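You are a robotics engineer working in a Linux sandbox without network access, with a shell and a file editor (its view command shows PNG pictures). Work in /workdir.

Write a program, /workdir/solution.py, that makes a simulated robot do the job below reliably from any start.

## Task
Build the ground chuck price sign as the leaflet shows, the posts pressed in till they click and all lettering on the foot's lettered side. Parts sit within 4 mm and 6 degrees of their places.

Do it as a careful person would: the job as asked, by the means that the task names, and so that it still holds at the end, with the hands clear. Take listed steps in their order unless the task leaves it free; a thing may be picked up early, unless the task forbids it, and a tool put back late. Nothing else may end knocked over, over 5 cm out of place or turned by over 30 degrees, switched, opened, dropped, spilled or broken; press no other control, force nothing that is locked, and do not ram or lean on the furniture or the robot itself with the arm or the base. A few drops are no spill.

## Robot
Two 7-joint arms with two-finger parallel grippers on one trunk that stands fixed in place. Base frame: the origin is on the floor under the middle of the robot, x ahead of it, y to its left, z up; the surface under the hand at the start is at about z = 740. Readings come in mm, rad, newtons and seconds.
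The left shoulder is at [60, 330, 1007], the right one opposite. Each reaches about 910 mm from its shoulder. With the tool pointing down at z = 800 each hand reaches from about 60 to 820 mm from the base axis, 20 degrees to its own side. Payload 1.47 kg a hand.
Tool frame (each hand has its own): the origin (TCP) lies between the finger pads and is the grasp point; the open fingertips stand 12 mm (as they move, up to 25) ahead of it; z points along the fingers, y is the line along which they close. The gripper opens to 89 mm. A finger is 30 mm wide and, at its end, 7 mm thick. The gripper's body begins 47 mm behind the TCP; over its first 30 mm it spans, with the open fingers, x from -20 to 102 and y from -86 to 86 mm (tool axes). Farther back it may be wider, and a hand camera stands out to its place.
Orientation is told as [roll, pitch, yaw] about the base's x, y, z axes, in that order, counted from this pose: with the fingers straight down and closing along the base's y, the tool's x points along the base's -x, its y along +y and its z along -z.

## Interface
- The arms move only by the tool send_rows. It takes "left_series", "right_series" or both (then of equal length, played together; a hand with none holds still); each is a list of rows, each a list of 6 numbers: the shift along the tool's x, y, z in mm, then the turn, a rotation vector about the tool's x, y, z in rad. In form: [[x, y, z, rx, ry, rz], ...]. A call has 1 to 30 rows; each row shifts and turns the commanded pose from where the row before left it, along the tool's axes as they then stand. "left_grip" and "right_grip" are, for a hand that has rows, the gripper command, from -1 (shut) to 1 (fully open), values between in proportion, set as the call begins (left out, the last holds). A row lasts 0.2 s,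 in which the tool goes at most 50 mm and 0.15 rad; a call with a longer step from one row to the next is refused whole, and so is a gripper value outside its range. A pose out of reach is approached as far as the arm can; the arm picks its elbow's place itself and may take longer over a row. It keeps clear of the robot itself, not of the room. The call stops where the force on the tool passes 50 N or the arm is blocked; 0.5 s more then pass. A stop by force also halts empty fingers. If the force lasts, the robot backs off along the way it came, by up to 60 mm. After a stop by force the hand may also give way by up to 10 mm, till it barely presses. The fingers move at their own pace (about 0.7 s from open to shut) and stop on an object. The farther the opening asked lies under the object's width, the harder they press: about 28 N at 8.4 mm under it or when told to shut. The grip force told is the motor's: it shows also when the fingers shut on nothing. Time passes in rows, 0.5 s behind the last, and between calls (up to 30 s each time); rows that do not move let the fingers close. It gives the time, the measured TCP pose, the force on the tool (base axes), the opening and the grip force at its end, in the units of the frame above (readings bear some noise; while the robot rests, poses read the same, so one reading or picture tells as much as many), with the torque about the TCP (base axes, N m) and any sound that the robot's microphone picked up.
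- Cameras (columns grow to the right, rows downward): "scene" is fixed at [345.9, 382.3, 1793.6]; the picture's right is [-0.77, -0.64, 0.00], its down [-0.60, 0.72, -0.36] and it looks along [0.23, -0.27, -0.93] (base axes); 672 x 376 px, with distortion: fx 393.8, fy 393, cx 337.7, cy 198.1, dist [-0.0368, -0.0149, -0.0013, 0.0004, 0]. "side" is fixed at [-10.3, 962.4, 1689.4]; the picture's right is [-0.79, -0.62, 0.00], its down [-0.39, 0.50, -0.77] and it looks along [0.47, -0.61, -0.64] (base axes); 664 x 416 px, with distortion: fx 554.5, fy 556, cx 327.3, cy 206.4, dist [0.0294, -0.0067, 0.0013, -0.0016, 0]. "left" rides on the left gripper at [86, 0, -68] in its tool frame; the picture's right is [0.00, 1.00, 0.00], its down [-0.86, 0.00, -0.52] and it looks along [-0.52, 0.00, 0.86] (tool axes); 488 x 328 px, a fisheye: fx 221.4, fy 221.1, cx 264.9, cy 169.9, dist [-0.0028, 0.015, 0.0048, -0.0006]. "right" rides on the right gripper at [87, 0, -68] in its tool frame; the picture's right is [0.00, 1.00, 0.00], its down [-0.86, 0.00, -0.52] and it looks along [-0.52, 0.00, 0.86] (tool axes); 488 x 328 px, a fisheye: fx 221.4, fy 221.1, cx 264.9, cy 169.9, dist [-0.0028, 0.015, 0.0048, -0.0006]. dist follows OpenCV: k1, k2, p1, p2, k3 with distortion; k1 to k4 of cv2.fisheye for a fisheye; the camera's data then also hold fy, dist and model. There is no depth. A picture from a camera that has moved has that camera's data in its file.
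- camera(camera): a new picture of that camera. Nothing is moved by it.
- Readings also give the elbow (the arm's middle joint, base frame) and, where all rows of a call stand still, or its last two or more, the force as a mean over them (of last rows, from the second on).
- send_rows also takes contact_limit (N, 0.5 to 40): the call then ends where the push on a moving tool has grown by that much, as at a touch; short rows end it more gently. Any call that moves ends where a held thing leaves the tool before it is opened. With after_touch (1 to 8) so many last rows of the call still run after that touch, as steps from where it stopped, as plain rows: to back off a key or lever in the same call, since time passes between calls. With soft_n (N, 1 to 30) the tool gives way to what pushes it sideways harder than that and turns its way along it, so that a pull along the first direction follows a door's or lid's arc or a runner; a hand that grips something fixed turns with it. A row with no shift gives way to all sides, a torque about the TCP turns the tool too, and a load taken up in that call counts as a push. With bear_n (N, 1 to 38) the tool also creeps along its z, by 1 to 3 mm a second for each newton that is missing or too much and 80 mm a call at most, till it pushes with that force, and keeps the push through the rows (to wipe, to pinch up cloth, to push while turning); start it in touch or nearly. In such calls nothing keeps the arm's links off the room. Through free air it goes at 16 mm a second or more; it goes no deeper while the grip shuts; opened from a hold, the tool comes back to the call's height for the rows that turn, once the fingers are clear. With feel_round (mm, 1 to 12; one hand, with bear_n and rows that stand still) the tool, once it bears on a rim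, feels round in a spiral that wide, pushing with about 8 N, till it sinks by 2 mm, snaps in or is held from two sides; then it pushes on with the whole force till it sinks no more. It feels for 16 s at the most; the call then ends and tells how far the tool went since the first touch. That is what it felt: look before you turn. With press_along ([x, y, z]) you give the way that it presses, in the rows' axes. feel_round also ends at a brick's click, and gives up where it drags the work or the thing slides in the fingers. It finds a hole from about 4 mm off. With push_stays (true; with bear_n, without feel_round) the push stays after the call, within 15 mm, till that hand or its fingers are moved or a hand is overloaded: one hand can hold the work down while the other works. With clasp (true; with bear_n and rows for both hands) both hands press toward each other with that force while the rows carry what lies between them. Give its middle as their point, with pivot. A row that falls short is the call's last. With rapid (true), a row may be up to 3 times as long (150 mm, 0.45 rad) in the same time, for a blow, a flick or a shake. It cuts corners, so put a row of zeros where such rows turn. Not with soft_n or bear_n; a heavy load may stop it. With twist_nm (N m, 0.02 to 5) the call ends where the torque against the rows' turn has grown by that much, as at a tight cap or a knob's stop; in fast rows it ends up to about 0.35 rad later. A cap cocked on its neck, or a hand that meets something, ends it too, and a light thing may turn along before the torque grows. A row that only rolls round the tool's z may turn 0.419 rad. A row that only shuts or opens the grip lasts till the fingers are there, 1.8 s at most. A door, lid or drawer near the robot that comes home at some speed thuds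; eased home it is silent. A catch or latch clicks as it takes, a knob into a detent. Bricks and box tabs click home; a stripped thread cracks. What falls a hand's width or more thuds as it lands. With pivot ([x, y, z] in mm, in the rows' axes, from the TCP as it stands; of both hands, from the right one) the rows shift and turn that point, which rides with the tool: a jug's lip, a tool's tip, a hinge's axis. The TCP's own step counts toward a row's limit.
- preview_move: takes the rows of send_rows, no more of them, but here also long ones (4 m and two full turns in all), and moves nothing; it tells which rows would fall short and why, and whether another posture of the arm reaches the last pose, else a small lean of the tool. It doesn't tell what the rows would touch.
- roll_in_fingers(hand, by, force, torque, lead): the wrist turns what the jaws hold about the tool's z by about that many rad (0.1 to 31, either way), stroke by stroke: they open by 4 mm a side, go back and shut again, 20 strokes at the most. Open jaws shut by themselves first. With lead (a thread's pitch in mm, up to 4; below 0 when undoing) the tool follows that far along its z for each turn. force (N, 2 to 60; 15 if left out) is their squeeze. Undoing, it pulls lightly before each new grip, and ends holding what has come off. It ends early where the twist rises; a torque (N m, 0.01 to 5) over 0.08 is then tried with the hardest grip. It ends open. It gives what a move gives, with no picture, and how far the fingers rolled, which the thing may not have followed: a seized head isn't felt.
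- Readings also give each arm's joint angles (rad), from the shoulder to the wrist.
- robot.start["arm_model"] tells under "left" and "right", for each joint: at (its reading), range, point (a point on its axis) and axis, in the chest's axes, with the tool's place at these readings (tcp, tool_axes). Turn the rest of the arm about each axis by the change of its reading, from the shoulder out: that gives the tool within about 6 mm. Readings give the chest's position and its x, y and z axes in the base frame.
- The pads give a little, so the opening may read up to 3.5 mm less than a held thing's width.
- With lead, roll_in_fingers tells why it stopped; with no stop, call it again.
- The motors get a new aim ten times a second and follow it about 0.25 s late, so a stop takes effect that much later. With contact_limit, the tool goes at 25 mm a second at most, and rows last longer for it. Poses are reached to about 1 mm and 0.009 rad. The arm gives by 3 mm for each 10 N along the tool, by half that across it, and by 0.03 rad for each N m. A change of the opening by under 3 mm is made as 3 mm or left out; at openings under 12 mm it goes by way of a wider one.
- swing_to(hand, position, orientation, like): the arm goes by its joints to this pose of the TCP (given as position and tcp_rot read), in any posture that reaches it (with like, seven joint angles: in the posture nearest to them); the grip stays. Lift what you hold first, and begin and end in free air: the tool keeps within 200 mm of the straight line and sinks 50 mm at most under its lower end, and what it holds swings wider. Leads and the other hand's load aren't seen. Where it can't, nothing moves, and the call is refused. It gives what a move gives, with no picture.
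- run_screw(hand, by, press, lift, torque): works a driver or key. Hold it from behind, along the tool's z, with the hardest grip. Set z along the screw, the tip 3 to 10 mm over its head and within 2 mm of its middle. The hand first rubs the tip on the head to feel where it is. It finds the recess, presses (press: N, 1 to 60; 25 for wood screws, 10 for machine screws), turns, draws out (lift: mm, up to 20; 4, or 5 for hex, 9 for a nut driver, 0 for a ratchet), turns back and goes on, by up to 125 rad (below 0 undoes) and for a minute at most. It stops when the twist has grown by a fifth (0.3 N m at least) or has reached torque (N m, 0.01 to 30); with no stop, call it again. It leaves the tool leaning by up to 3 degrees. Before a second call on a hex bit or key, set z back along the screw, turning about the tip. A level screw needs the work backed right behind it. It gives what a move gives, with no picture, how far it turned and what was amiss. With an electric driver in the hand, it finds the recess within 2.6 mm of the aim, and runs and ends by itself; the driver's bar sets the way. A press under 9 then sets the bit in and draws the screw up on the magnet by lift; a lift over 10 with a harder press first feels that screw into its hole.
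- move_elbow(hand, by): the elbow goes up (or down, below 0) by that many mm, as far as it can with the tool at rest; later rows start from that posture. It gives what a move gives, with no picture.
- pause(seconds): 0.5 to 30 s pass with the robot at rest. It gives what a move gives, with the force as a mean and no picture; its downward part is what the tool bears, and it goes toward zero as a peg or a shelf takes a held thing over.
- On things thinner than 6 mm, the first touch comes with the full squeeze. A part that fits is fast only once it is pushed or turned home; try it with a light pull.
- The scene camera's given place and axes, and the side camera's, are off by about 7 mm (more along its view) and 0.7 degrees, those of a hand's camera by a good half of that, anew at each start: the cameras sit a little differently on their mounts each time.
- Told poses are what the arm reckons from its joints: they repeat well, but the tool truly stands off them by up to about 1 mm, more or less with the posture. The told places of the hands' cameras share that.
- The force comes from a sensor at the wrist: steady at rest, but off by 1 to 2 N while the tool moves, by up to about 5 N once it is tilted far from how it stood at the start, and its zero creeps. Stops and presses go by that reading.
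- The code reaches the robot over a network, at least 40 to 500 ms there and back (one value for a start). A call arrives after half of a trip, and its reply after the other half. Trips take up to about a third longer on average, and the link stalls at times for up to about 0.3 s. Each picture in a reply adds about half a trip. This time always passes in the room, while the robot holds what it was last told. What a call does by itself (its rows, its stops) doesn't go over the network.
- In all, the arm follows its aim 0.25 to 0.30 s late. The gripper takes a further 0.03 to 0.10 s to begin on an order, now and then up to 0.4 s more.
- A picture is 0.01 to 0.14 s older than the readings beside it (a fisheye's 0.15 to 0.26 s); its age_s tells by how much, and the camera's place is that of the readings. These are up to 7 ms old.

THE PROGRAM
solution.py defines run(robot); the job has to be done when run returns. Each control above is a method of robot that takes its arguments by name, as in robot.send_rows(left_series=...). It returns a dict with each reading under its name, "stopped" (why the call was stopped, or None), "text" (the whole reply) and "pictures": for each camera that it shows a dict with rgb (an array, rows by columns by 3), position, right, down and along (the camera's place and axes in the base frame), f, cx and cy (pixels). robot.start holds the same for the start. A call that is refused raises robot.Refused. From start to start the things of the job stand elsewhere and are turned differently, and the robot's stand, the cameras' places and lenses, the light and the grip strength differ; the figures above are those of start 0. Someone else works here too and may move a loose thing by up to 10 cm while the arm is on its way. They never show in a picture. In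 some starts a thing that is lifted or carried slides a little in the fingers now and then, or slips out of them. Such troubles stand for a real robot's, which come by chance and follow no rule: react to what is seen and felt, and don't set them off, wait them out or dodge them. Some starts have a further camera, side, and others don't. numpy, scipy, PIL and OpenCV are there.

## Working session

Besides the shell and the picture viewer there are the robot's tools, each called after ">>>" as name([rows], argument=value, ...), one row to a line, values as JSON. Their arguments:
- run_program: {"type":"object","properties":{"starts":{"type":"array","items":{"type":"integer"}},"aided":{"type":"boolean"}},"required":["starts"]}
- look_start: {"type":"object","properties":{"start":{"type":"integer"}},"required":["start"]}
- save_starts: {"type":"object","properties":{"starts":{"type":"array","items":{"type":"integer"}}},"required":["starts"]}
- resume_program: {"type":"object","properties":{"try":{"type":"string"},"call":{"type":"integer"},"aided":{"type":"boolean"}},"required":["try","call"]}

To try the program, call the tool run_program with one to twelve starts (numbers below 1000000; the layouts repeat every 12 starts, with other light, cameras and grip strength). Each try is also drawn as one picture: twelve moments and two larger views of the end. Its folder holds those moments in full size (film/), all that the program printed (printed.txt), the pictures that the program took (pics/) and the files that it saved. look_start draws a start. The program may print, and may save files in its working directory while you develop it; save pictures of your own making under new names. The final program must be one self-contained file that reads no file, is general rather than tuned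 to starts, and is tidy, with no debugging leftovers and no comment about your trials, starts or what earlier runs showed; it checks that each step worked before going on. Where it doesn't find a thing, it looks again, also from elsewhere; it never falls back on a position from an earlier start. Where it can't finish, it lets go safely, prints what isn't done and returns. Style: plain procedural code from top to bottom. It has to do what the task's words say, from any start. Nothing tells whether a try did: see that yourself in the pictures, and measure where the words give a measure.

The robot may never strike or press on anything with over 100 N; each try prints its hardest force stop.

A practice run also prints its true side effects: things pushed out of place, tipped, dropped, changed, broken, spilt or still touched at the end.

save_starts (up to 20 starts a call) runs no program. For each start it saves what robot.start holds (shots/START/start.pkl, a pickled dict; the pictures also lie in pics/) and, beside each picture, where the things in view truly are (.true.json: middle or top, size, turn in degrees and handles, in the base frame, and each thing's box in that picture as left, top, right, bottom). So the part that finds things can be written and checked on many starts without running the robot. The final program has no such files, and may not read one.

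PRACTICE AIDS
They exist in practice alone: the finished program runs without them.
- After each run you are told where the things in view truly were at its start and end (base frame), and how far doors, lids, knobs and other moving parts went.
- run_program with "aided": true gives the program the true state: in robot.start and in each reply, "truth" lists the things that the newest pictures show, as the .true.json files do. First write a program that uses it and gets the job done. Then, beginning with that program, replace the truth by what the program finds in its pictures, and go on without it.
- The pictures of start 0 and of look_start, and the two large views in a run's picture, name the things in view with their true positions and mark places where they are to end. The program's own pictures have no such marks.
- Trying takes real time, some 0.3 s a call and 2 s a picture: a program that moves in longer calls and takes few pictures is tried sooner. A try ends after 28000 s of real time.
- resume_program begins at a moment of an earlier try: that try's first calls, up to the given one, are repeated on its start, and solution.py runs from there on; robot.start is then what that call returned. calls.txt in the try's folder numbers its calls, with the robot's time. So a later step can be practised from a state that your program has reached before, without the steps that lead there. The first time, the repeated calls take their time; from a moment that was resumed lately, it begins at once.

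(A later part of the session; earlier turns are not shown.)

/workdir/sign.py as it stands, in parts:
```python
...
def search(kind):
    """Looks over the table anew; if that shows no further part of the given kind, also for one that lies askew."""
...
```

```bash
cd /workdir && ./lgs 015_start28 "examine <post" 95
```

```text
73 > examine <post [720 -251 828] q0.42>
78  < settle 0.39 <post [719 -251 828] q0.39>
81  < settle 0.51 <post [719 -251 828] q0.51>
83  truth grooved post est-true [-0.76 0.39 0.41] yaw -94.0 tilt 0 est yaw 86.5 tilt 0.3
84 < plan_pick {cost=0.39 hand=right width=18.00 spare=14.00} <post [719 -251 828] q0.51>
85 > pick_up <post [719 -251 828] q0.51> {cost=0.39 hand=right width=18.00 spare=14.00}
94 > put_in right {cost=0.10 spare=14.00}
105  < measure_held 0.80
106  truth grooved post est-true [0.45 0.95 -0.3] yaw -90.0 tilt 0 est yaw 89.7 tilt 0.2
113  < measure_held 0.74
114  truth grooved post est-true [0.49 1.37 -0.21] yaw -90.0 tilt 0 est yaw 89.9 tilt 0.2
120 > check_seat <post [608 116 835] q0.51> .
125  seat? post True q0.76 [0.25 -0.07 -0.25 -0.1 0.04 -0.2]
127 > press_home <post [608 115 834] q0.51>
141 > examine <post [717 -311 828] q0.52>
146  < settle 0.52 <post [715 -311 828] q0.52>
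148  truth grooved post est-true [-0.13 0.53 0.43] yaw -94.0 tilt 0 est yaw 86.5 tilt 0.3
149 < plan_pick {cost=0.14 hand=right width=18.00 spare=14.00} <post [715 -311 828] q0.52>
150 > pick_up <post [715 -311 828] q0.52> {cost=0.14 hand=right width=18.00 spare=14.00}
159 > put_in right {cost=0.08 spare=14.00}
169  < measure_held 0.78
170  truth grooved post est-true [0.47 0.15 -0.89] yaw -90.0 tilt 0 est yaw 89.2 tilt 0.5
177  < measure_held 0.64
178  truth grooved post est-true [0.31 1.06 -0.9] yaw -89.0 tilt 0 est yaw 89.3 tilt 0.3
187  < measure_held 0.70
188  truth grooved post est-true [-0.22 0.6 -0.83] yaw -88.0 tilt 1 est yaw 89.3 tilt 1.2
197  < measure_held 0.68
198  truth grooved post est-true [-0.94 1.16 -0.44] yaw -88.0 tilt 0 est yaw 89.2 tilt 0.5
207  < measure_held 0.67
208  truth grooved post est-true [-0.87 1.34 -0.83] yaw -86.0 tilt 0 est yaw 89.5 tilt 0.7
217  < measure_held 0.71
218  truth grooved post est-true [-0.57 0.43 -0.58] yaw -86.0 tilt 0 est yaw 89.0 tilt 0.1
227  < measure_held 0.72
228  truth grooved post est-true [-0.63 0.82 -0.78] yaw -85.0 tilt 0 est yaw 89.0 tilt 0.3
233 < put_in SETBACK the post did not go in
234 > put_in right {cost=0.01 spare=14.00}
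242  < measure_held 0.65
243  truth grooved post est-true [-0.83 1.61 -0.45] yaw -84.0 tilt 0 est yaw 89.1 tilt 0.4
250  < measure_held 0.57
251  truth grooved post est-true [-1.28 1.31 0.14] yaw -83.0 tilt 0 est yaw 88.8 tilt 0.1
260  < measure_held 0.58
261  truth grooved post est-true [-0.97 1.5 -0.71] yaw -82.0 tilt 0 est yaw 89.0 tilt 0.2
270  < measure_held 0.58
271  truth grooved post est-true [-1.42 1.67 -0.01] yaw -80.0 tilt 0 est yaw 89.2 tilt 0.4
280  < measure_held 0.56
281  truth grooved post est-true [-1.79 0.94 -0.12] yaw -79.0 tilt 0 est yaw 89.3 tilt 0.1
290  < measure_held 0.56
291  truth grooved post est-true [-2.06 0.95 -0.1] yaw -78.0 tilt 0 est yaw 89.3 tilt 0.2
300  < measure_held 0.54
301  truth grooved post est-true [-2.58 1.78 -0.26] yaw -77.0 tilt 0 est yaw 89.7 tilt 0.2
302 < put_in SETBACK the post has slid in the fingers
304 > put_in right {cost=0.02 spare=14.00}
312  < measure_held 0.62
313  truth grooved post est-true [-1.77 1.45 -0.39] yaw -77.0 tilt 0 est yaw 89.9 tilt 0.4
320  < measure_held 0.53
321  truth grooved post est-true [-1.87 1.25 -0.12] yaw -76.0 tilt 0 est yaw 90.1 tilt 0.1
330  < measure_held 0.53
331  truth grooved post est-true [-2.61 1.69 -0.38] yaw -76.0 tilt 0 est yaw 89.9 tilt 0.1
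340  < measure_held 0.51
341  truth grooved post est-true [-2.27 0.86 -0.16] yaw -76.0 tilt 0 est yaw 90.0 tilt 0.3
350  < measure_held 0.51
351  truth grooved post est-true [-3.1 1.74 -0.54] yaw -76.0 tilt 0 est yaw 89.9 tilt 0.1
360  < measure_held 0.49
361  truth grooved post est-true [-2.62 1.72 0.26] yaw -75.0 tilt 0 est yaw 90.3 tilt 0.2
370  < measure_held 0.52
371  truth grooved post est-true [-2.32 1.2 0.25] yaw -75.0 tilt 0 est yaw 90.4 tilt 0.2
376 < put_in SETBACK the post did not go in
377 > lay_down right
388 > examine <post [716 -309 848] q0.52>
397  < settle 0.78 <post [729 -383 753] q0.78>
398 < examine SETBACK the post has moved
401 > examine <post [729 -383 753] q0.78>
409  < settle 0.80 <post [729 -383 753] q0.80>
411  truth grooved post est-true [21.64 -89.72 -83.43] yaw -95.0 tilt 16 est yaw 176 tilt 90.0
412 < plan_pick None <post [729 -383 753] q0.80>
413 > drag <post [729 -383 753] q0.80>
414 < drag SETBACK no hand can reach the post
417 > examine <post [729 -383 753] q0.80>
428  < settle 0.74 <post [729 -383 755] q0.74>
430  truth grooved post est-true [37.36 -90.95 -81.87] yaw -98.0 tilt 23 est yaw 176 tilt 90.2
431 < plan_pick None <post [729 -383 755] q0.74>
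432 > drag <post [729 -383 755] q0.74>
433 < drag SETBACK no hand can reach the post
436 > examine <post [729 -383 755] q0.74>
447  < settle 0.80 <post [728 -383 755] q0.80>
449  truth grooved post est-true [37.81 -90.75 -81.7] yaw -98.0 tilt 22 est yaw 176 tilt 89.8
450 < plan_pick None <post [728 -383 755] q0.80>
451 > drag <post [728 -383 755] q0.80>
452 < drag SETBACK no hand can reach the post
455 > examine <post [728 -383 755] q0.80>
466  < settle 0.55 <post [726 -383 760] q0.55>
468  truth grooved post est-true [37.1 -72.1 -69.23] yaw -94.0 tilt 18 est yaw 175 tilt 90.8
469 < plan_pick None <post [726 -383 760] q0.55>
470 > drag <post [726 -383 760] q0.55>
478 < drag None <post [669 -439 760] q0.55>
```

```bash
cd /workdir && ./lgs 015_start24 "check_sign" 20; ./lgs 015_start29 "check_sign" 20
```

```text
985 > check_sign
999  seat? post True q0.70 [0.21 0.66 -0. 0.38 0.05 0.37]
1002  seat? post True q0.66 [-0.15 0.87 0. 0.37 -0.02 -0.45]
1005  seat? rail False q0.39 [0.81 -0.87 3.66 2.3 0.61 0.71]
1008  seat? tile True q0.85 [-0.51 -0. -0.06 -0.55 -0.1 -1.2]
1011  seat? tile True q0.79 [0.1 0.26 0.38 0.38 -0.23 -0.27]
1014  seat? tile True q0.84 [-0.24 1.12 -0.33 -0. -0.07 0.46]
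1017  seat? tile True q0.80 [0.3 0.61 0.54 0.11 0.08 -1.22]
1020  seat? tile True q0.79 [0.33 -0.39 0.21 -0.11 -0.24 -0.1]
1023  seat? panel True q0.55 [0.05 -0.5 -0.7 -0.33 -0.1 -0.12]
1026  seat? bar True q0.42 [0.42 0. -0.96 1.26 0.06 -0.08]
1029  seat? flag False q0.00 [0. 0. -0. 0. 0. -0.]
1030 < check_sign None
992 > check_sign
1004  seat? post True q0.66 [0.47 0.53 0. -0.04 -0.23 0.31]
1007  seat? post True q0.71 [-0.47 0.71 -0. 0.02 0.07 -0.06]
1010  seat? rail False q0.42 [0.77 -0.53 3.84 1.5 0.47 0.56]
1013  seat? tile True q0.84 [0.01 -0.29 0.76 -1.06 0.01 -0.6]
1016  seat? tile True q0.85 [-0.08 -0.17 0.74 -1.19 -0.12 -0.13]
1019  seat? tile True q0.82 [0.05 0.02 0.61 -0.46 0.12 -0.38]
1022  seat? tile True q0.74 [0.46 -1.27 1.04 -1.4 -0.48 -1.23]
1025  seat? tile True q0.86 [-0.43 -0.49 0.94 -0.92 0.07 -0.12]
1028  seat? panel True q0.46 [0.04 -0.75 0.4 -0.55 -0.09 0.1]
1031  seat? bar True q0.56 [0.75 -0.69 -1.57 3.33 -0.07 -0.06]
1034  seat? flag True q0.80 [0.08 -0.09 -0.88 0.61 0.19 0.19]
1035 < check_sign None
```

```bash
cd /workdir && ./lg 015_start28 94 126 | cut -c1-170; echo ...; ./lg 015_start28 150 235 | grep -v "@ view" | cut -c1-170
```

```text
> put_in right {cost=0.10 spare=14.00}
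 # 99 swing r [580.1 93.5 1024.1] F [0.1 -0.2 -0.7] gap 18.0 dq0.01 
 # 100 swing r [608.5 115.3 963.1] F [-0.2 -0.3 -0.7] gap 18.0 dq0.02 
 # 101 swing l [353.7 523.6 956.] F [-0.5 -0.6 0.3] gap 88.9 dq0.00 
 # 102 swing l [503.7 354.2 933.2] F [-0.5 0.1 -0.3] gap 88.9 dq0.02 
 # 103 swing l [507.4 65.6 866.5] F [-0.4 0.2 -0.3] gap 88.9 dq0.03 
 < watch True cpu0.2
 @ view 22 left call 105
 @ view 23 right call 106
 < measure_sign 0.74 cpu0.0
 truth sign foot est-true [0.54 0.96 -0.] yaw -90.0 tilt 0 est yaw -90.0 tilt 0.0
 < measure_held 0.80 cpu0.1
 truth grooved post est-true [0.45 0.95 -0.3] yaw -90.0 tilt 0 est yaw 89.7 tilt 0.2
 # 107 send_ r [607.4 114.8 962.7] F [-0.4 -0.3 -0.3] gap 18.0 n1 
 # 108 send_ r [608.6 115.5 931.5] F [-0.4 -0.1 -0.4] gap 18.0 n7 contact_limit=8 
 @ view 24 left call 110
 @ view 25 right call 111
 < measure_sign 0.71 cpu0.0
 truth sign foot est-true [0.6 0.75 -0.] yaw -90.0 tilt 0 est yaw -89.9 tilt 0.0
 < measure_held 0.74 cpu0.1
 truth grooved post est-true [0.49 1.37 -0.21] yaw -90.0 tilt 0 est yaw 89.9 tilt 0.2
 # 112 send_ r [607.4 116.2 930.2] F [0. -0.4 -0.3] gap 18.0 n1 contact_limit=8 
 # 113 send_ r [607.8 116.7 902.5] F [0.1 -0.1 0.7] gap 18.0 n7 contact_limit=8 stopped in row 7 (right hand): the force on the tool changed by as much as was asked; the 
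 # 114 send_ r [608.2 115.8 902.1] F [-0.3 -0.2 0.6] gap 32.4 n1 
 # 115 send_ r [607.5 115.3 963.6] F [-0.4 -0.2 0.4] gap 32.4 n3 
< put_in None cpu0.6
> check_seat <post [608.59 116.47 835.49] q0.51> .
 @ view 26 left call 117
 @ view 27 right call 118
 < measure_sign 0.71 cpu0.0
 truth sign foot est-true [0.65 0.79 -0.] yaw -90.0 tilt 0 est yaw -90.0 tilt 0.0
 seat? post True q0.76 [0.25 -0.07 -0.25 -0.1 0.04 -0.2]
< check_seat None <post [608.56 115.79 834.5] q0.51> cpu0.1
...
> pick_up <post [715.87 -311.47 828.43] q0.52> {cost=0.14 hand=right width=18.00 spare=14.00}
 # 137 send_ r [701. -279.5 1020.2] F [-0.1 -0.4 -0.9] gap 32.4 n1 
 # 138 swing r [715.4 -312.1 961.7] F [0. -0.4 1.1] gap 32.4 dq0.02 
 # 141 send_ r [716.5 -309.5 962.1] F [-0.3 -0.4 0.2] gap 32.4 n1 
 # 142 send_ r [716.7 -309.4 892.] F [0.4 -0.7 -0.3] gap 32.4 n15 contact_limit=6 
 # 143 send_ r [716.8 -309.8 891.9] F [0.1 -0.7 0.2] gap 18.0 n1 
 # 144 send_ r [716.3 -309.7 962.4] F [-0.2 -0.2 -1.1] gap 18.0 n15 contact_limit=20 
< pick_up None <post [716.03 -309.91 898.93] q0.52> cpu0.0
> put_in right {cost=0.08 spare=14.00}
 # 145 swing r [609. -114.4 959.5] F [-0.1 -0.5 -1.4] gap 18.0 dq0.01 
 # 146 swing l [479.5 418.6 939.7] F [0. 0.1 -0.5] gap 0.0 dq0.00 
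 # 147 swing l [481.4 101.5 816.6] F [0.3 0. -0.4] gap 0.0 dq0.02 
 # 148 swing l [562.1 -52.8 840.7] F [-0.1 0. -0.3] gap 0.0 dq0.01 
 < watch True cpu0.3
 < measure_sign 0.68 cpu0.0
 truth sign foot est-true [0.38 1.2 -0.] yaw -90.0 tilt 0 est yaw -89.9 tilt 0.0
 < measure_held 0.78 cpu0.1
 truth grooved post est-true [0.47 0.15 -0.89] yaw -90.0 tilt 0 est yaw 89.2 tilt 0.5
 # 152 send_ r [607.5 -112. 960.7] F [-0.1 -0.7 -1.2] gap 18.0 n1 
 # 153 send_ r [607.5 -112.2 927.6] F [-0.1 -0.3 -1.] gap 18.0 n7 contact_limit=8 
 < measure_sign 0.67 cpu0.0
 truth sign foot est-true [0.22 1.31 -0.] yaw -90.0 tilt 0 est yaw -90.0 tilt 0.0
 < measure_held 0.64 cpu0.1
 truth grooved post est-true [0.31 1.06 -0.9] yaw -89.0 tilt 0 est yaw 89.3 tilt 0.3
 # 157 send_ r [608.3 -111.2 926.6] F [-0.1 -0.2 -1.] gap 18.0 n1 contact_limit=8 
 # 158 send_ r [608.1 -111.8 916.1] F [-0.1 -0.4 -0.8] gap 18.0 n7 contact_limit=8 stopped in row 5 (right hand): the force on the tool changed by as much as was asked; t
 # 159 send_ r [607.3 -111.9 927.3] F [-0.3 -0.8 -2.2] gap 18.0 n1 
 # 160 send_ r [608.3 -111.9 929.9] F [-0.4 -0.4 -1.7] gap 18.0 n1 contact_limit=8 
 < measure_sign 0.68 cpu0.0
 truth sign foot est-true [0.15 1.37 -0.] yaw -90.0 tilt 0 est yaw -90.0 tilt 0.0
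 < measure_held 0.70 cpu0.1
 truth grooved post est-true [-0.22 0.6 -0.83] yaw -88.0 tilt 1 est yaw 89.3 tilt 1.2
 # 164 send_ r [607.9 -111.4 926.4] F [-0.2 -0.5 -1.3] gap 18.0 n1 contact_limit=8 
 # 165 send_ r [608.4 -112.1 916.7] F [0.5 -0.8 -0.4] gap 18.0 n7 contact_limit=8 stopped in row 5 (right hand): the force on the tool changed by as much as was asked; th
 # 166 send_ r [607.7 -112.1 927.7] F [-0.3 -0.2 -1.4] gap 18.0 n1 
 # 167 send_ r [608.5 -112.1 928.7] F [-0.5 -0.4 -1.2] gap 18.0 n1 contact_limit=8 
 < measure_sign 0.68 cpu0.0
 truth sign foot est-true [0.01 1.43 -0.] yaw -90.0 tilt 0 est yaw -90.0 tilt 0.0
 < measure_held 0.68 cpu0.1
 truth grooved post est-true [-0.94 1.16 -0.44] yaw -88.0 tilt 0 est yaw 89.2 tilt 0.5
 # 171 send_ r [609.7 -111.4 927.1] F [-0.4 0. -1.3] gap 18.0 n1 contact_limit=8 
 # 172 send_ r [609.7 -111.9 918.9] F [-1.1 -0.8 -0.7] gap 18.0 n7 contact_limit=8 stopped in row 4 (right hand): the force on the tool changed by as much as was asked; t
 # 173 send_ r [609.6 -111.9 929.] F [0.1 -0.1 -1.2] gap 18.0 n1 
 # 174 send_ r [608.5 -112.4 929.] F [-0.2 -0.6 -1.2] gap 18.0 n1 contact_limit=8 
 < measure_sign 0.68 cpu0.0
 truth sign foot est-true [0.07 1.55 -0.] yaw -90.0 tilt 0 est yaw -90.0 tilt 0.0
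 < measure_held 0.67 cpu0.1
 truth grooved post est-true [-0.87 1.34 -0.83] yaw -86.0 tilt 0 est yaw 89.5 tilt 0.7
 # 178 send_ r [606.4 -111.8 926.6] F [-0.3 -0.8 -1.1] gap 18.0 n1 contact_limit=8 
 # 179 send_ r [607.7 -112.3 916.8] F [-0.3 -0.9 -0.2] gap 18.0 n7 contact_limit=8 stopped in row 5 (right hand): the force on the tool changed by as much as was asked; t
 # 180 send_ r [606.5 -112.6 927.7] F [-0.6 -0.1 -1.4] gap 18.0 n1 
 # 181 send_ r [608.9 -112.2 929.3] F [-0.3 -0.6 -1.7] gap 18.0 n1 contact_limit=8 
 < measure_sign 0.66 cpu0.0
 truth sign foot est-true [0.08 1.5 -0.] yaw -90.0 tilt 0 est yaw -90.0 tilt 0.0
 < measure_held 0.71 cpu0.1
 truth grooved post est-true [-0.57 0.43 -0.58] yaw -86.0 tilt 0 est yaw 89.0 tilt 0.1
 # 185 send_ r [608.1 -113.5 926.5] F [-0.3 -0.3 -1.2] gap 18.0 n1 contact_limit=8 
 # 186 send_ r [608. -113.2 917.3] F [-0.5 0.7 -0.1] gap 18.0 n7 contact_limit=8 stopped in row 5 (right hand): the force on the tool changed by as much as was asked; the
 # 187 send_ r [607.6 -114. 927.7] F [-0.3 -0.8 -2.1] gap 18.0 n1 
 # 188 send_ r [609.2 -111.5 929.2] F [-0.3 -0.4 -1.6] gap 18.0 n1 contact_limit=8 
 < measure_sign 0.67 cpu0.0
 truth sign foot est-true [0.03 1.52 -0.] yaw -90.0 tilt 0 est yaw -89.9 tilt 0.0
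 < measure_held 0.72 cpu0.1
 truth grooved post est-true [-0.63 0.82 -0.78] yaw -85.0 tilt 0 est yaw 89.0 tilt 0.3
 # 192 send_ r [608.3 -110.2 926.3] F [0. -0.3 -1.4] gap 18.0 n1 contact_limit=8 
 # 193 send_ r [608.9 -110.1 918.7] F [-0.9 -1.1 -0.6] gap 18.0 n7 contact_limit=8 stopped in row 4 (right hand): the force on the tool changed by as much as was asked; t
 # 194 send_ r [608.8 -109.9 928.1] F [0. -0.3 -1.6] gap 18.0 n1 
 # 195 send_ r [608.2 -112. 961.1] F [-0.5 -0.3 -1.8] gap 18.0 n2 
< put_in SETBACK the post did not go in
> put_in right {cost=0.01 spare=14.00}
 # 196 swing r [608.3 -112. 959.8] F [-0.5 -0.5 -1.7] gap 18.0 dq0.05 
```

```bash
cd /workdir && ./lg 015_start28 150 376 | grep -E "@ view" | tr '\n' ' ' | sed 's/@ view//g; s/call//g' | cut -c1-900; cat tmp/v.py
```

```text
  30 right  140   31 left  150   32 right  151   33 left  155   34 right  156   35 left  162   36 right  163   37 left  169   38 right  170   39 left  176   40 right  177   41 left  183   42 right  184   43 left  190   44 right  191   45 left  199   46 right  200   47 left  204   48 right  205   49 left  211   50 right  212   51 left  218   52 right  219   53 left  225   54 right  226   55 left  232   56 right  233   57 left  239   58 right  240   59 left  245   60 right  246   61 left  250   62 right  251   63 left  257   64 right  258   65 left  264   66 right  265   67 left  271   68 right  272   69 left  278   70 right  279   71 left  285   72 right  286 
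# v.py run cols scale kinds(or -) idx...   (overlay of the things as known at the next view)
from dev import *
V=load_run(sys.argv[1]); ims=[]
for a in sys.argv[5:]:
    i=int(a); restore(V[i]); S.mount=V[i].s['mount'] or S.mount
    th=[] if sys.argv[4]=='-' else of_kind(*sys.argv[4].split(',')) if sys.argv[4]!='all' else S.things
    im=overlay(V[i],th,float(sys.argv[3])); cv2.putText(im,f'{i} {V[i].hand}',(4,16),0,.55,(0,0,255),2); ims.append(im)
mont(ims,int(sys.argv[2]))
```

```bash
cd /workdir && ./py tmp/v.py 015_start28 2 1.6 - 33 34 69 70
```

```text
(no output)
```

View /workdir/tmp/a.png

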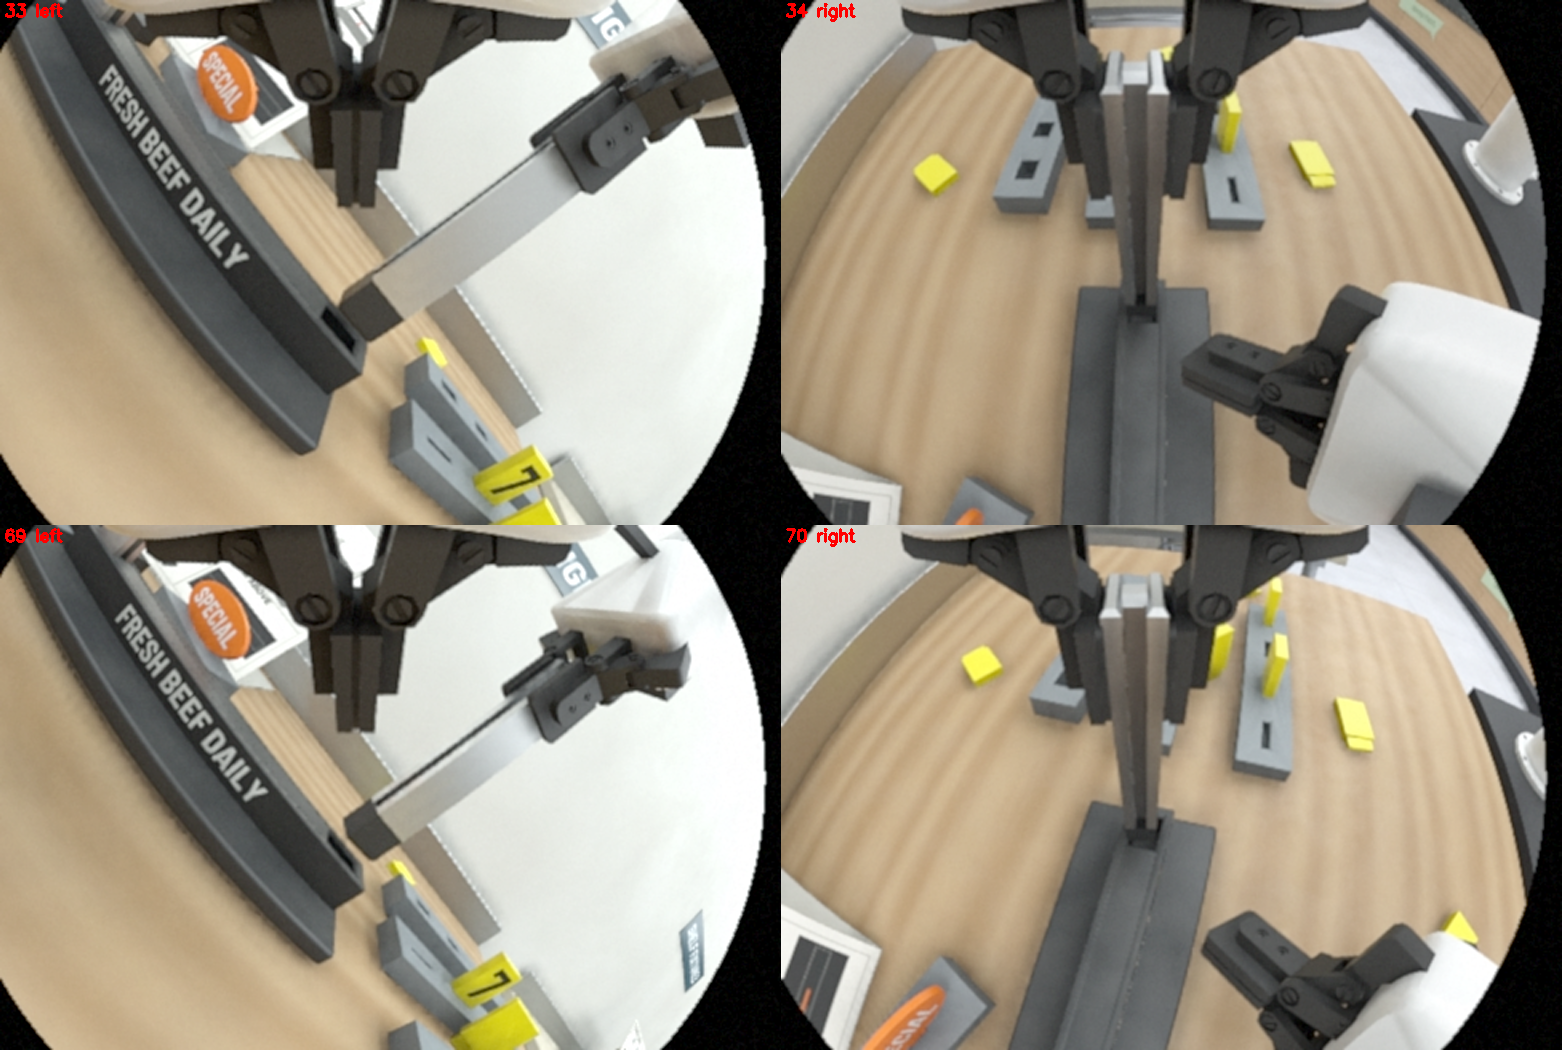

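```bash
cd /workdir && cat src/a_*.py src/b_*.py
```

```text
"""Builds the ground chuck price sign with two arms and their hand cameras.

Lengths are in mm, angles in rad, poses are 4 x 4 matrices in the base frame. A part's own frame has
X along its width, Y through its thickness and Z up from its lower end; its lettering faces -Y.
"""
from itertools import chain, product
from types import SimpleNamespace as Record

import cv2
import numpy as np
from numpy.linalg import inv, norm
from scipy import ndimage
from scipy.sparse import csgraph
from scipy.spatial.transform import Rotation

HANDS = ('left', 'right')
OTHER = {'left': 'right', 'right': 'left'}
TABLE = 740.0
OPEN = 88.8
X, Y, Z = np.eye(3)

S = Record()  # what the robot knows at present; filled in by begin()


class Setback(Exception):
    """A step did not work out and has to be tried anew."""


# ---------------------------------------------------------------- poses and boxes

def pose(at=(0, 0, 0), turn=(0, 0, 0)):
    """Poses from places and rotation vectors."""
    at, turn = np.broadcast_arrays(np.asarray(at, float), np.asarray(turn, float))
    T = np.zeros((at.size // 3, 4, 4))
    T[:, :3, :3] = Rotation.from_rotvec(np.array(turn).reshape(-1, 3)).as_matrix()
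    T[:, :3, 3] = at.reshape(-1, 3)
    T[:, 3, 3] = 1
    return T.reshape(at.shape[:-1] + (4, 4))


def axes_pose(at, x, y, z):
    T = np.eye(4)
    T[:3] = np.c_[x, y, z, at]
    return T


def put(T, points):
    return points @ T[..., :3, :3].swapaxes(-1, -2) + T[..., None, :3, 3]


def step_between(A, B):
    """The shift and turn, in A's axes, that lead from A to B."""
    D = inv(A) @ B
    return np.r_[D[:3, 3], Rotation.from_matrix(D[:3, :3]).as_rotvec()]


def unit(v):
    return v / np.maximum(norm(v, axis=-1, keepdims=True), 1e-9)


FACING_AWAY = pose(turn=np.pi * Z)
POINTING_DOWN = pose(turn=np.pi * Y)


def box(x, y, z):
    """A box from a width or a span per axis: its pose, then a row of half sizes and a rounding radius."""
    spans = np.array([(-s / 2, s / 2) if np.isscalar(s) else s for s in (x, y, z)], float)
    return np.vstack([pose(spans.mean(1)), np.r_[np.ptp(spans, axis=1) / 2, 0]])


def rods(a, b, radius):
    """Rounded boxes along the stretches from a to b."""
    z = unit(b - a)
    x = unit(np.cross(z, [0.31, 0.57, 0.76]))
    out = np.zeros(a.shape[:-1] + (5, 4))
    out[..., :3, :] = np.stack([x, np.cross(z, x), z, (a + b) / 2], -1)
    out[..., 3, 3] = 1
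    out[..., 4, 2] = norm(b - a, axis=-1) / 2
    out[..., 4, 3] = radius
    return out


def placed(T, boxes):
    frames = T[..., None, :, :] @ boxes[..., :4, :]
    return np.concatenate([frames, np.broadcast_to(boxes[..., 4:, :], frames.shape[:-2] + (1, 4))], -2)


def corners(boxes):
    signs = np.array(list(product((-1, 1), repeat=3)))
    return put(boxes[:, :4], signs * boxes[:, None, 4, :3]).reshape(-1, 3)


def distance_to(points, boxes):
    """Distances from points to boxes, with the boxes on the last axis; negative inside."""
    local = np.einsum('...mi,mij->...mj', points[..., None, :] - boxes[:, :3, 3], boxes[:, :3, :3])
    over = abs(local) - boxes[:, 4, :3]
    return norm(np.maximum(over, 0), axis=-1) + np.minimum(over.max(-1), 0) - boxes[:, 4, 3]


def gaps(a, b):
    """The widest separation of each pair of boxes along their 15 separating axes."""
    R = a[:, :3, :3].swapaxes(1, 2) @ b[:, :3, :3]
    d = np.einsum('ni,nij->nj', b[:, :3, 3] - a[:, :3, 3], a[:, :3, :3])
    own, theirs = np.broadcast_to(np.eye(3), R.shape), R.swapaxes(1, 2)
    crossed = np.cross(own[:, :, None], theirs[:, None]).reshape(-1, 9, 3)
    axes = np.concatenate([own, theirs, unit(crossed + 1e-6)], 1)
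    apart = abs(axes @ d[..., None]) - abs(axes) @ a[:, 4, :3, None] - abs(axes @ R) @ b[:, 4, :3, None]
    return apart.max((1, 2)) - a[:, 4, 3] - b[:, 4, 3]


def clearance(moving, fixed, most=30.0):
    """For each set of moving boxes, how far it stays from the fixed ones, up to `most`."""
    sets = moving.reshape((-1,) + moving.shape[-3:])
    out = np.full(len(sets), float(most))
    for first in range(0, len(sets) if len(fixed) else 0, 200):
        some = sets[first:first + 200]
        radius = norm(some[..., 4, :3], axis=-1) + some[..., 4, 3]
        n, k, m = np.nonzero(distance_to(some[..., :3, 3], fixed) - radius[..., None] < most)
        if len(n):
            np.minimum.at(out, first + n, gaps(some[n, k], fixed[m]))
    return out.reshape(moving.shape[:-3])


def blocked(eye, points, boxes, pad=0.0):
    """Which points have one of the boxes between them and the eye."""
    half = (boxes[:, 4, :3] + boxes[:, 4, 3:] + pad)[..., None]
    to_box = boxes[:, :3, :3].swapaxes(1, 2)
    start = to_box @ (eye - boxes[:, :3, 3])[..., None]
    way = to_box @ (points - eye).T + 1e-9
    t0, t1 = (-half - start) / way, (half - start) / way
    enter, leave = np.minimum(t0, t1).max(1), np.maximum(t0, t1).min(1)
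    return ((enter < leave) & (enter > 0) & (enter < 1)).any(0)


# ---------------------------------------------------------------- shapes of the parts and of the hand

def edge_rows(points, along, face_a, face_b, widths, is_rim=False):
    return [np.r_[p, along, face_a, face_b, widths, is_rim] for p in points]


def spread(half, step=4.0):
    """Places along an edge that keep off its corners."""
    return np.linspace(2 - half, half - 2, int(2 * half / step)) if half >= step else np.zeros(1)


def box_edges(boxes, outlined):
    """Points on the outer edges of the outlined boxes, with each edge's direction and its two faces."""
    rows = []
    for b, a, su, sv in product(outlined, range(3), (-1, 1), (-1, 1)):
        u, v, half = (a + 1) % 3, (a + 2) % 3, b[4, :3]
        along, face_u, face_v = b[:3, a], su * b[:3, u], sv * b[:3, v]
        points = b[:3, 3] + half[u] * face_u + half[v] * face_v + spread(half[a], max(4, half[a] / 14))[:, None] * along
        beside = points + 0.2 * np.array([face_u + face_v, face_u - face_v, face_v - face_u])[:, None]
        if half[a] > 2.7:
            free = distance_to(beside, boxes).min((0, 2)) > 0
            rows += edge_rows(points[free], along, face_u, face_v, 2 * half[[v, u]])
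    return rows


def rim_edges(x, z, width, depth):
    """Points on the rim of a pocket that opens upward."""
    rows = []
    for (out, along, reach, length), side in product(((X, Y, width, depth), (Y, X, depth, width)), (-1, 1)):
        points = [x, 0, z] + side * out * reach / 2 + spread(length / 2)[:, None] * along
        rows += edge_rows(points, along, Z, -side * out, (50, 50), True)
    return rows


def post_edges(half_groove, plug):
    """Points on the rims of the grooves up a post's narrow sides, and round the top of its black plug."""
    rows = []
    for x, y in product((-1, 1), repeat=2):
        rows += edge_rows([12 * x, half_groove * y, 0] + np.arange(plug + 4, 158, 8)[:, None] * Z, Z, x * X, -y * Y, (50, 50), True)
        rows += edge_rows([0, 9 * y, plug] + x * np.arange(1, 11, 3)[:, None] * X, X, y * Y, Z, (50, 50), True)
        rows += edge_rows([12 * x, 0, plug] + y * np.array([[5], [7]]) * Y, Y, x * X, Z, (50, 50), True)
    return rows


def oval_edges(width, height, middle, thickness):
    rows = []
    for a, side in product(np.radians(np.arange(-70, 251, 8)), (-1, 1)):
        point = [width / 2 * np.cos(a), side * thickness / 2, middle + height / 2 * np.sin(a)]
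        out = unit(np.array([height * np.cos(a), 0, width * np.sin(a)]))
        rows += edge_rows([point], np.cross(Y, out), side * Y, out, (height, thickness))
    return rows


def shape(colours, boxes, more_edges=(), outlined=slice(None), text=None):
    """A kind of thing. Its first box is its body; `text` spans its lettering as (half width, Z from, Z to)."""
    boxes = np.array(boxes)
    ends = corners(boxes)
    edges = np.array(box_edges(boxes, boxes[outlined]) + list(more_edges))
    return Record(colours=colours, boxes=boxes, edges=edges, text=text, middle=(ends.min(0) + ends.max(0)) / 2,
                  size=np.ptp(ends, axis=0))


SOCKETS = (-115, 115)
SLOTS = {'$': -78, '3': -39, '.': 0, '9': 39, '8': 78}
SHAPES = {
    'foot': shape(['black'], [box(270.6, 32, (12, 36)), box(280, 100, (0, 12))],
                  [row for x in SOCKETS for row in rim_edges(x, 34, 24.6, 18.6)], text=(65, 18, 30)),
    'post': shape(['grey', 'white', 'black'], [box(24, 18, (0, 161))], post_edges(3.4, 22)),
    'rail': shape(['black'], [box(204, 18, (0, 22)), box(218, 6, (3, 22))],
                  [row for x in SLOTS.values() for row in rim_edges(x, 20, 30.6, 6.6)], text=(55, 6, 16)),
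    'tile': shape(['yellow'], [box(36, 12, (12, 64)), box(30, 6, (0, 12))], text=(15, 15, 61)),
    'panel': shape(['red'], [box(218, 6, (0, 52))], text=(90, 17, 37)),
    'bar': shape(['black'], [box(264, 27, (0, 20)), box(37, 18.6, (20, 30))], rim_edges(0, 28, 20.6, 6.6)),
    'flag': shape(['orange'], [box(60, 6, (15.5, 50.5)), box(20, 6, (0, 11)), box(98, 6, (26, 40)), box(16, 6, (11, 55))],
                  oval_edges(104, 44, 33, 6), slice(1, 2), text=(36, 26, 39)),
    'spare panel': shape(['blue'], [box(218, 6, (0, 52))]),
    'tile holder': shape(['grey'], [box(260, 50, (0, 20))]),
    'post holder': shape(['grey'], [box(260, 50, (0, 28))]),
    'panel holder': shape(['grey'], [box(250, 50, (0, 16))]),
    'flag holder': shape(['grey'], [box(120, 50, (0, 20))]),
    'leaflet': shape(['white'], [box(420, 193, (0, 4)), *placed(pose(-96 * Y, -0.47 * X), box(420, (0, 2), (0, 297))[None])],
                     outlined=slice(1)),
}
# Where a part can be gripped: a block of it, and the axes along which the fingers may close on that block.
GRIP_BLOCKS = {
    'post': [(box(24, 18, (0, 161)), (0, 1))],
    'rail': [(box(204, 18, (0, 22)), (1, 2))],
    'tile': [(box(36, 12, (12, 64)), (0, 1)), (box(26, 12, (0, 64)), (2,))],
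    'panel': [(box(218, 6, (0, 52)), (1, 2))],
    'bar': [(box(264, 27, (0, 20)), (1,)), (box(26, 27, (0, 30)), (2,))],
    'flag': [(box(64, 6, (13, 53)), (1,)), (box(20, 6, (0, 55)), (2,))],
}
ROOM = np.array([box((150, 1100), 1800, (640, TABLE)), box((1010, 1100), 1800, (TABLE, 1600)),
                 box((-200, 150), 860, (640, 1000)), box((-130, 0), 130, (1000, 1900))])
UNSEEN = box((250, 1010), 1600, (TABLE, TABLE + 180))[None]  # where things may stand before the table has been seen


def tip(gap):
    """How far the fingertips stand ahead of the TCP at this opening."""
    return np.sqrt(55 ** 2 - (gap / 2 - 9) ** 2) - 30


def hand_boxes(gap):
    """The gripper in its tool frame: the fingers first, then their links, the camera and the housing."""
    g, t = gap / 2, tip(gap)
    fingers = [box(width, (side * (g + inner), side * (g + outer)), (t - back, t - front))
               for width, inner, outer, back, front in ((31, 0, 7.5, 40, 0), (31, 0, 12, 40, 14), (38, 1, 25, 58, 29))
               for side in (-1, 1)]
    links = [box(38, (side * 2, side * (g + 42)), (-77, t - 47)) for side in (-1, 1)]
    return np.array(fingers + links + [box((20, 103), 56, (-100, -47)), box(78, 112, (-155, -76))])
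```

```bash
cd /workdir && cat src/e_*.py
```

```text
# ---------------------------------------------------------------- the arms' reach

def arm_model(start, hand):
    """An arm's joints in the base frame, with the ranges that leave it some freedom."""
    model, chest = start['arm_model'][hand], axes_pose(start['chest position'], *start['chest axes'])
    low, high = np.array(model['range']).T + [[0.12], [-0.12]]
    low[[3, 5]], high[[3, 5]] = (0.4, -1.2), (2.5, 2.4)
    return Record(at=np.array(model['at']), low=low, high=high, points=put(chest, np.array(model['point'])),
                  axes=unit(np.array(model['axis']) @ chest[:3, :3].T),
                  tool=chest @ axes_pose(model['tcp'], *model['tool_axes']))


def forward(hand, q):
    """Tool poses, joint places and joint axes for postures q."""
    arm = S.arm[hand]
    R, shift = np.eye(3)[None], np.zeros((len(q), 3))
    points, axes = np.zeros((2, len(q), 7, 3))
    for k, (point, axis) in enumerate(zip(arm.points, arm.axes)):
        points[:, k], axes[:, k] = R @ point + shift, R @ axis
        K, angle = np.cross(np.eye(3), axis), (q[:, k] - arm.at[k])[:, None, None]
        R = R @ (np.eye(3) + np.sin(angle) * K + (1 - np.cos(angle)) * (K @ K))
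        shift = points[:, k] - R @ point
    T = pose(shift)
    T[:, :3, :3] = R
    return T @ arm.tool, points, axes


def first_postures(hand, tools, swivel=0.0):
    """Postures from which to seek these tool poses: the arm toward them, the last joint turned to suit."""
    arm = S.arm[hand]
    way = tools[:, :3, 3] - 200 * tools[:, :3, 2] - arm.points[1]
    q = np.tile([0, -0.1, swivel, 1.6, 0, 1.2, 0], (len(tools), 1))
    q[:, 0] = np.arctan2(way[:, 1], way[:, 0]) * arm.axes[0, 2] - swivel
    T, _, axes = forward(hand, q)
    q[:, 6] = np.arctan2((np.cross(T[:, :3, 0], tools[:, :3, 0]) * axes[:, 6]).sum(1), (T[:, :3, 0] * tools[:, :3, 0]).sum(1))
    return q


def inverse(hand, tools, q=None, swivel=0.0):
    """Postures that reach the tool poses, sought from q if given, and which of them do."""
    arm, anew = S.arm[hand], q is None
    q = first_postures(hand, tools, swivel) if anew else q.copy()
    rounds = 36 if anew else 12
    for k in range(rounds):
        T, points, axes = forward(hand, q)
        turn = Rotation.from_matrix(tools[:, :3, :3] @ T[:, :3, :3].swapaxes(1, 2)).as_rotvec()
        error = np.c_[tools[:, :3, 3] - T[:, :3, 3], 250 * turn]
        J = np.concatenate([np.cross(axes, T[:, None, :3, 3] - points), 250 * axes], -1)
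        ease = 0.5 * (np.clip(q, arm.low + 0.15, arm.high - 0.15) - q) * (anew and k < rounds - 8)
        ease[:, 2] += 0.25 * (swivel - q[:, 2]) * (anew and k < rounds // 2)
        J[((q <= arm.low) | (q >= arm.high)) & (np.sign(q) * (J @ error[..., None])[..., 0] > 0) & (k > rounds // 2)] = 0
        rest = error[..., None] - J.swapaxes(1, 2) @ ease[..., None]
        step = ease + (J @ np.linalg.solve(J.swapaxes(1, 2) @ J + 100 * np.eye(6), rest))[..., 0]
        q += step / np.maximum(1, abs(step).max(1, keepdims=True) / 0.4)
        if anew and k < rounds // 2:
            q[:, 6] = (q[:, 6] + np.pi) % (2 * np.pi) - np.pi
            q[:, :6] = q[:, :6].clip(arm.low[:6], arm.high[:6])
        else:
            q = q.clip(arm.low, arm.high)
    return q, norm(error, axis=1) < 1.0


def within_reach(hand, tools):
    """A quick test that rules out tool poses that are plainly too far."""
    way = tools[:, :3, 3] - 247 * tools[:, :3, 2] - S.arm[hand].points[1]
    along = (way * tools[:, :3, 2]).sum(1)
    return np.hypot(along, norm(way - along[:, None] * tools[:, :3, 2], axis=1) - 76) < 646


def strain(hand, q):
    """How awkward postures are."""
    arm = S.arm[hand]
    near_limit = np.clip(1 - np.minimum(q - arm.low, arm.high - q) / 0.3, 0, 1)
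    return 0.7 * (near_limit ** 2).sum(1) + 0.15 * q[:, 2] ** 2 + 0.08 * q[:, 4] ** 2


def link_boxes(hand, q):
    """The arm from the shoulder to the flange, as rounded rods."""
    T, points, _ = forward(hand, q)
    behind = points[:, 6] - 100 * T[:, :3, 2]
    return np.stack([rods(points[:, 1], points[:, 3], 68), rods(points[:, 3], points[:, 5], 64),
                     rods(points[:, 5], behind, 52), rods(behind, points[:, 6] - 40 * T[:, :3, 2], 45)], 1)


def tool_now(hand):
    T = pose(S.now[hand + '_position'])
    T[:3, :3] = Rotation.from_euler('xyz', S.now[hand + '_tcp_rot']).as_matrix()
    return T @ POINTING_DOWN


def posture_now(hand):
    return np.array(S.now[hand + '_joint angles'])


def gap_now(hand):
    return S.now[hand + '_finger_gap']


def load_boxes(hand):
    """The hand and what it holds, in the tool frame."""
    held = S.held[hand]
    boxes = hand_boxes(gap_now(hand))
    return np.concatenate([boxes, placed(inv(held.grip), held.item.shape.boxes)]) if held else boxes


def arm_boxes(hand, loaded=True):
    on_tool = load_boxes(hand) if loaded else hand_boxes(gap_now(hand))
    return np.concatenate([link_boxes(hand, posture_now(hand)[None])[0], placed(tool_now(hand), on_tool)])


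def obstacles(leaving_out=None):
    """The room and all things that no hand holds."""
    away = [leaving_out] + [held.item for held in S.held.values() if held]
    return np.concatenate([ROOM, boxes_of([t for t in S.things if all(t is not a for a in away)]) if S.things else UNSEEN])


def postures(hand, tools, ways_out, on_tool, fixed, margin):
    """For tool poses that are entered and left in a straight line: a cost (infinite where the hand or the arm
    would not reach or not keep clear), and the postures at the inner and the outer end of that line."""
    outer = pose(ways_out) @ tools
    cost, inner_q, outer_q = np.full(len(tools), np.inf), np.zeros((len(tools), 7)), np.zeros((len(tools), 7))
    k = np.flatnonzero(within_reach(hand, tools) & within_reach(hand, outer))
    room = np.full(len(tools), 12.0)
    for share in np.linspace(0, 1, 1 + int(np.ceil(norm(ways_out, axis=-1).max(initial=0) / 22))):
        between = tools[k] + share * (outer[k] - tools[k])
        room[k] = np.minimum(room[k], clearance(placed(between, on_tool), fixed, 12 + margin) - margin)
        k = k[room[k] > 0]
    for swivel in (0, -0.8, 0.8):
        if not len(k):
            break
        q, reached = inverse(hand, tools[k], swivel=swivel)
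        q_out, reached_out = inverse(hand, outer[k], q)
        good = reached & reached_out & (abs(q - q_out).max(1) < 1)
        for end in (q, q_out):
            good[good] = clearance(link_boxes(hand, end[good])[:, 1:], fixed) > 12
        cost[k[good]] = (np.maximum(strain(hand, q), strain(hand, q_out)) + 0.8 * (1 - room[k] / 12) ** 2)[good]
        inner_q[k], outer_q[k], k = q, q_out, k[~good]
    return Record(cost=cost, inner=inner_q, outer=outer_q)


# ---------------------------------------------------------------- moving

def act(control, **arguments):
    """Works one of the robot's controls, takes in its readings, and notices when a held part has gone."""
    S.now = getattr(S.robot, control)(**arguments)
    S.clicks += sum('heard' in line and ('snap' in line or 'click' in line) for line in S.now['text'].split('\n'))
    for hand, held in S.held.items():
        if held:
            held.item.T = tool_now(hand) @ inv(held.grip)
            if gap_now(hand) < max(1.3, held.width - 6) or hand + '_series' in arguments and 'left the tool' in (S.now['stopped'] or ''):
                S.held[hand] = None
                forget(held.item)
                raise Setback(f'the {held.item.kind} slipped out of the {hand} hand')
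    return S.now['stopped']


def straight(hand, goal, speed=40.0, **options):
    """Moves the tool in a straight line; returns why it stopped short, or None."""
    start = tool_now(hand)
    step = step_between(start, goal)
    count = int(max(1, np.ceil(norm(step[:3]) / speed), np.ceil(norm(step[3:]) / 0.12)))
    shares = np.linspace(0, 1, count + 1)[:, None]
    way = pose(shares * step[:3], shares * step[3:])
    rows = [step_between(a, b).tolist() for a, b in zip(way, way[1:])]
    for first in range(0, count, 30):
        stopped = act('send_rows', **{hand + '_series': rows[first:first + 30]}, **options)
        if stopped:
            return stopped
    return None


def shift(hand, by, speed=40.0, **options):
    return straight(hand, pose(by) @ tool_now(hand), speed, **options)


def set_gap(hand, gap):
    act('send_rows', **{hand + '_series': [[0.0] * 6], hand + '_grip': float(np.clip(2 * gap / OPEN - 1, -1, 1))})


def arm_room(hand, q, fixed):
    """How clear an arm and its load keep in these postures; a load also has to stay over the table."""
    on_tool = placed(forward(hand, q)[0], load_boxes(hand))
    room = np.minimum(clearance(link_boxes(hand, q)[:, 1:], fixed, 45), clearance(on_tool, fixed, 45))
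    return np.minimum(room, on_tool[:, -1, 0, 3] - WHOLE_TABLE[0][0]) if S.held[hand] else room


def is_free(hand, a, b, fixed):
    """Whether the swing from posture a to b keeps clear; it may be close to things at its two ends."""
    q = np.linspace(a, b, 2 + int(abs(b - a).max() / 0.06))
    room, gone = arm_room(hand, q, fixed), abs(q - a).max(1)
    needed = np.minimum(room[0] + 25 * gone, max(room[-1], 3) + 25 * gone[::-1]) - 3
    return (room >= np.minimum(needed, 30)).all()


def postures_near(hand, q):
    """Postures with the tool drawn up, back, or toward the shoulder from where it is in posture q."""
    tool = forward(hand, q[None])[0][0]
    inward = unit((S.arm[hand].points[1] - tool[:3, 3]) * [1, 1, 0])
    ways = [Z, Z + 0.6 * inward, inward, -tool[:3, 2], inward - tool[:3, 2], np.sign(S.arm[hand].points[1, 1]) * Y]
    tools = pose(np.concatenate([length * unit(np.array(ways)) for length in (70, 150, 240)])) @ tool
    near, reached = inverse(hand, tools, np.tile(q, (len(tools), 1)))
    return near[reached]


def find_path(hand, goal, fixed):
    """Postures that lead from the present one to the goal, clear of everything, or None."""
    start, arm = posture_now(hand), S.arm[hand]
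    if is_free(hand, start, goal, fixed):
        return [start, goal]
    if arm_room(hand, goal[None], fixed)[0] < 0:
        return None
    high = np.where([1, 0, 0, 0, 0, 0, 1], [start, goal], [0, -0.6, 0, 1.5, 0, 1.5, 0])
    between = np.linspace(start, goal, 50) + np.random.default_rng(0).normal(0, 0.4, (50, 7))
    vias = np.concatenate([postures_near(hand, start), postures_near(hand, goal), high, [S.parked[hand]], between.clip(arm.low, arm.high)])
    nodes = np.concatenate([[start, goal], vias[arm_room(hand, vias, fixed) > 22]])
    lengths = norm((nodes[:, None] - nodes) * [1, 1, 1, 1, 0.5, 0.5, 0.3], axis=-1) ** 1.3 + 0.3
    lengths[0, 1], cleared = np.inf, set()
    for _ in range(120):
        before, route = csgraph.dijkstra(lengths, indices=0, return_predecessors=True)[1], [1]
        while route[0] > 0:
            route.insert(0, before[route[0]])
        if route[0] < 0:
            break
        for a, b in sorted(set(zip(route, route[1:])) - cleared):
            if not is_free(hand, nodes[a], nodes[b], fixed):
                lengths[a, b] = lengths[b, a] = np.inf
                break
            cleared.add((a, b))
        else:
            return list(nodes[route])
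    return None


def swing(hand, a, b):
    """Swings from posture a to posture b, in stretches short enough for the arm to keep to the line between them."""
    tools = forward(hand, np.linspace(a, b, 7))[0]
    places = tools[:, :3, 3]
    bulge = norm(places - np.linspace(places[0], places[-1], 7), axis=1).max()
    if bulge > 90 or places[:, 2].min() < places[[0, -1], 2].min() - 25 or abs(b - a).max() > 1.9:
        return follow(hand, [a, (a + b) / 2, b])
    angles = Rotation.from_matrix((tools[-1] @ POINTING_DOWN)[:3, :3]).as_euler('xyz')
    try:
        stopped = act('swing_to', hand=hand, position=places[-1].tolist(), orientation=angles.tolist(), like=b.tolist())
    except S.robot.Refused:
        stopped = next(filter(None, (straight(hand, tool) for tool in tools[2::2])), None)
    if stopped:
        raise Setback(f'the {hand} arm could not swing: {stopped}')


def follow(hand, path):
    for a, b in zip(path, path[1:]):
        swing(hand, a, b)


def surroundings(hand):
    return np.concatenate([obstacles(), arm_boxes(OTHER[hand])])


def travel(hand, goal, make_way=True):
    """Takes an arm through free air to a posture; the other arm makes way if it has to."""
    other = OTHER[hand]
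    path = find_path(hand, goal, surroundings(hand))
    if path is None and make_way and not is_parked(other):
        follow(other, find_path(other, S.parked[other], surroundings(other)) or [])
        path = find_path(hand, goal, surroundings(hand))
    if path is None:
        raise Setback(f'the {hand} arm has no free way')
    follow(hand, path)


def is_parked(hand):
    return abs(posture_now(hand) - S.parked[hand])[:6].max() < 0.15


def park(hand):
    if not is_parked(hand):
        travel(hand, np.r_[S.parked[hand][:6], posture_now(hand)[6].clip(-2.8, 2.8)])
```

```bash
cd /workdir && cat > tmp/tries.py <<'E'
import sys,re,glob,collections
# number of aims per put_in
for f in sorted(glob.glob('/workdir/runs/01[4-9]_*/log.txt')+glob.glob('/workdir/runs/0[2-9]*/log.txt')):
    if len(sys.argv)>1 and not re.search(sys.argv[1],f): continue
    out=[];n=None
    for l in open(f):
        if '> put_in' in l: n=0;kind='?'
        elif n is not None:
            if '< measure_held' in l: n+=1
            m=re.search(r'truth (\w+ )*?(post|rail|tile|panel|bar|flag) est',l)
            if m: kind=m.group(2)
            if '< put_in' in l: out.append(f"{kind}{n-1}{'!' if 'SETBACK' in l else ''}"); n=None
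    print(f.split('/')[-2],' '.join(out))
E
python tmp/tries.py
```

```text
014_start2 post1 post1 rail1 tile1 tile1 tile1 tile1 tile1 panel0! panel1 ?-1! bar1 flag1
014_start3 post1 post1 rail1 tile1 tile1 tile1
015_start24 post0! post1 post1 rail1 tile2 tile1 tile1 tile1 tile1 panel1 bar1 flag1
015_start28 post1 post6! post6! post6! post0! post1 rail1 tile1 tile1 tile1 ?-1! tile1 tile1 panel1 bar1 flag1
015_start29 post1 post1 rail1 tile1 tile1 tile1 tile1 tile1 panel1 bar1 flag0! flag1
015_start3 post1 post1 rail1 tile1 tile1 tile1 tile2 tile1 panel1 bar1 flag1
```

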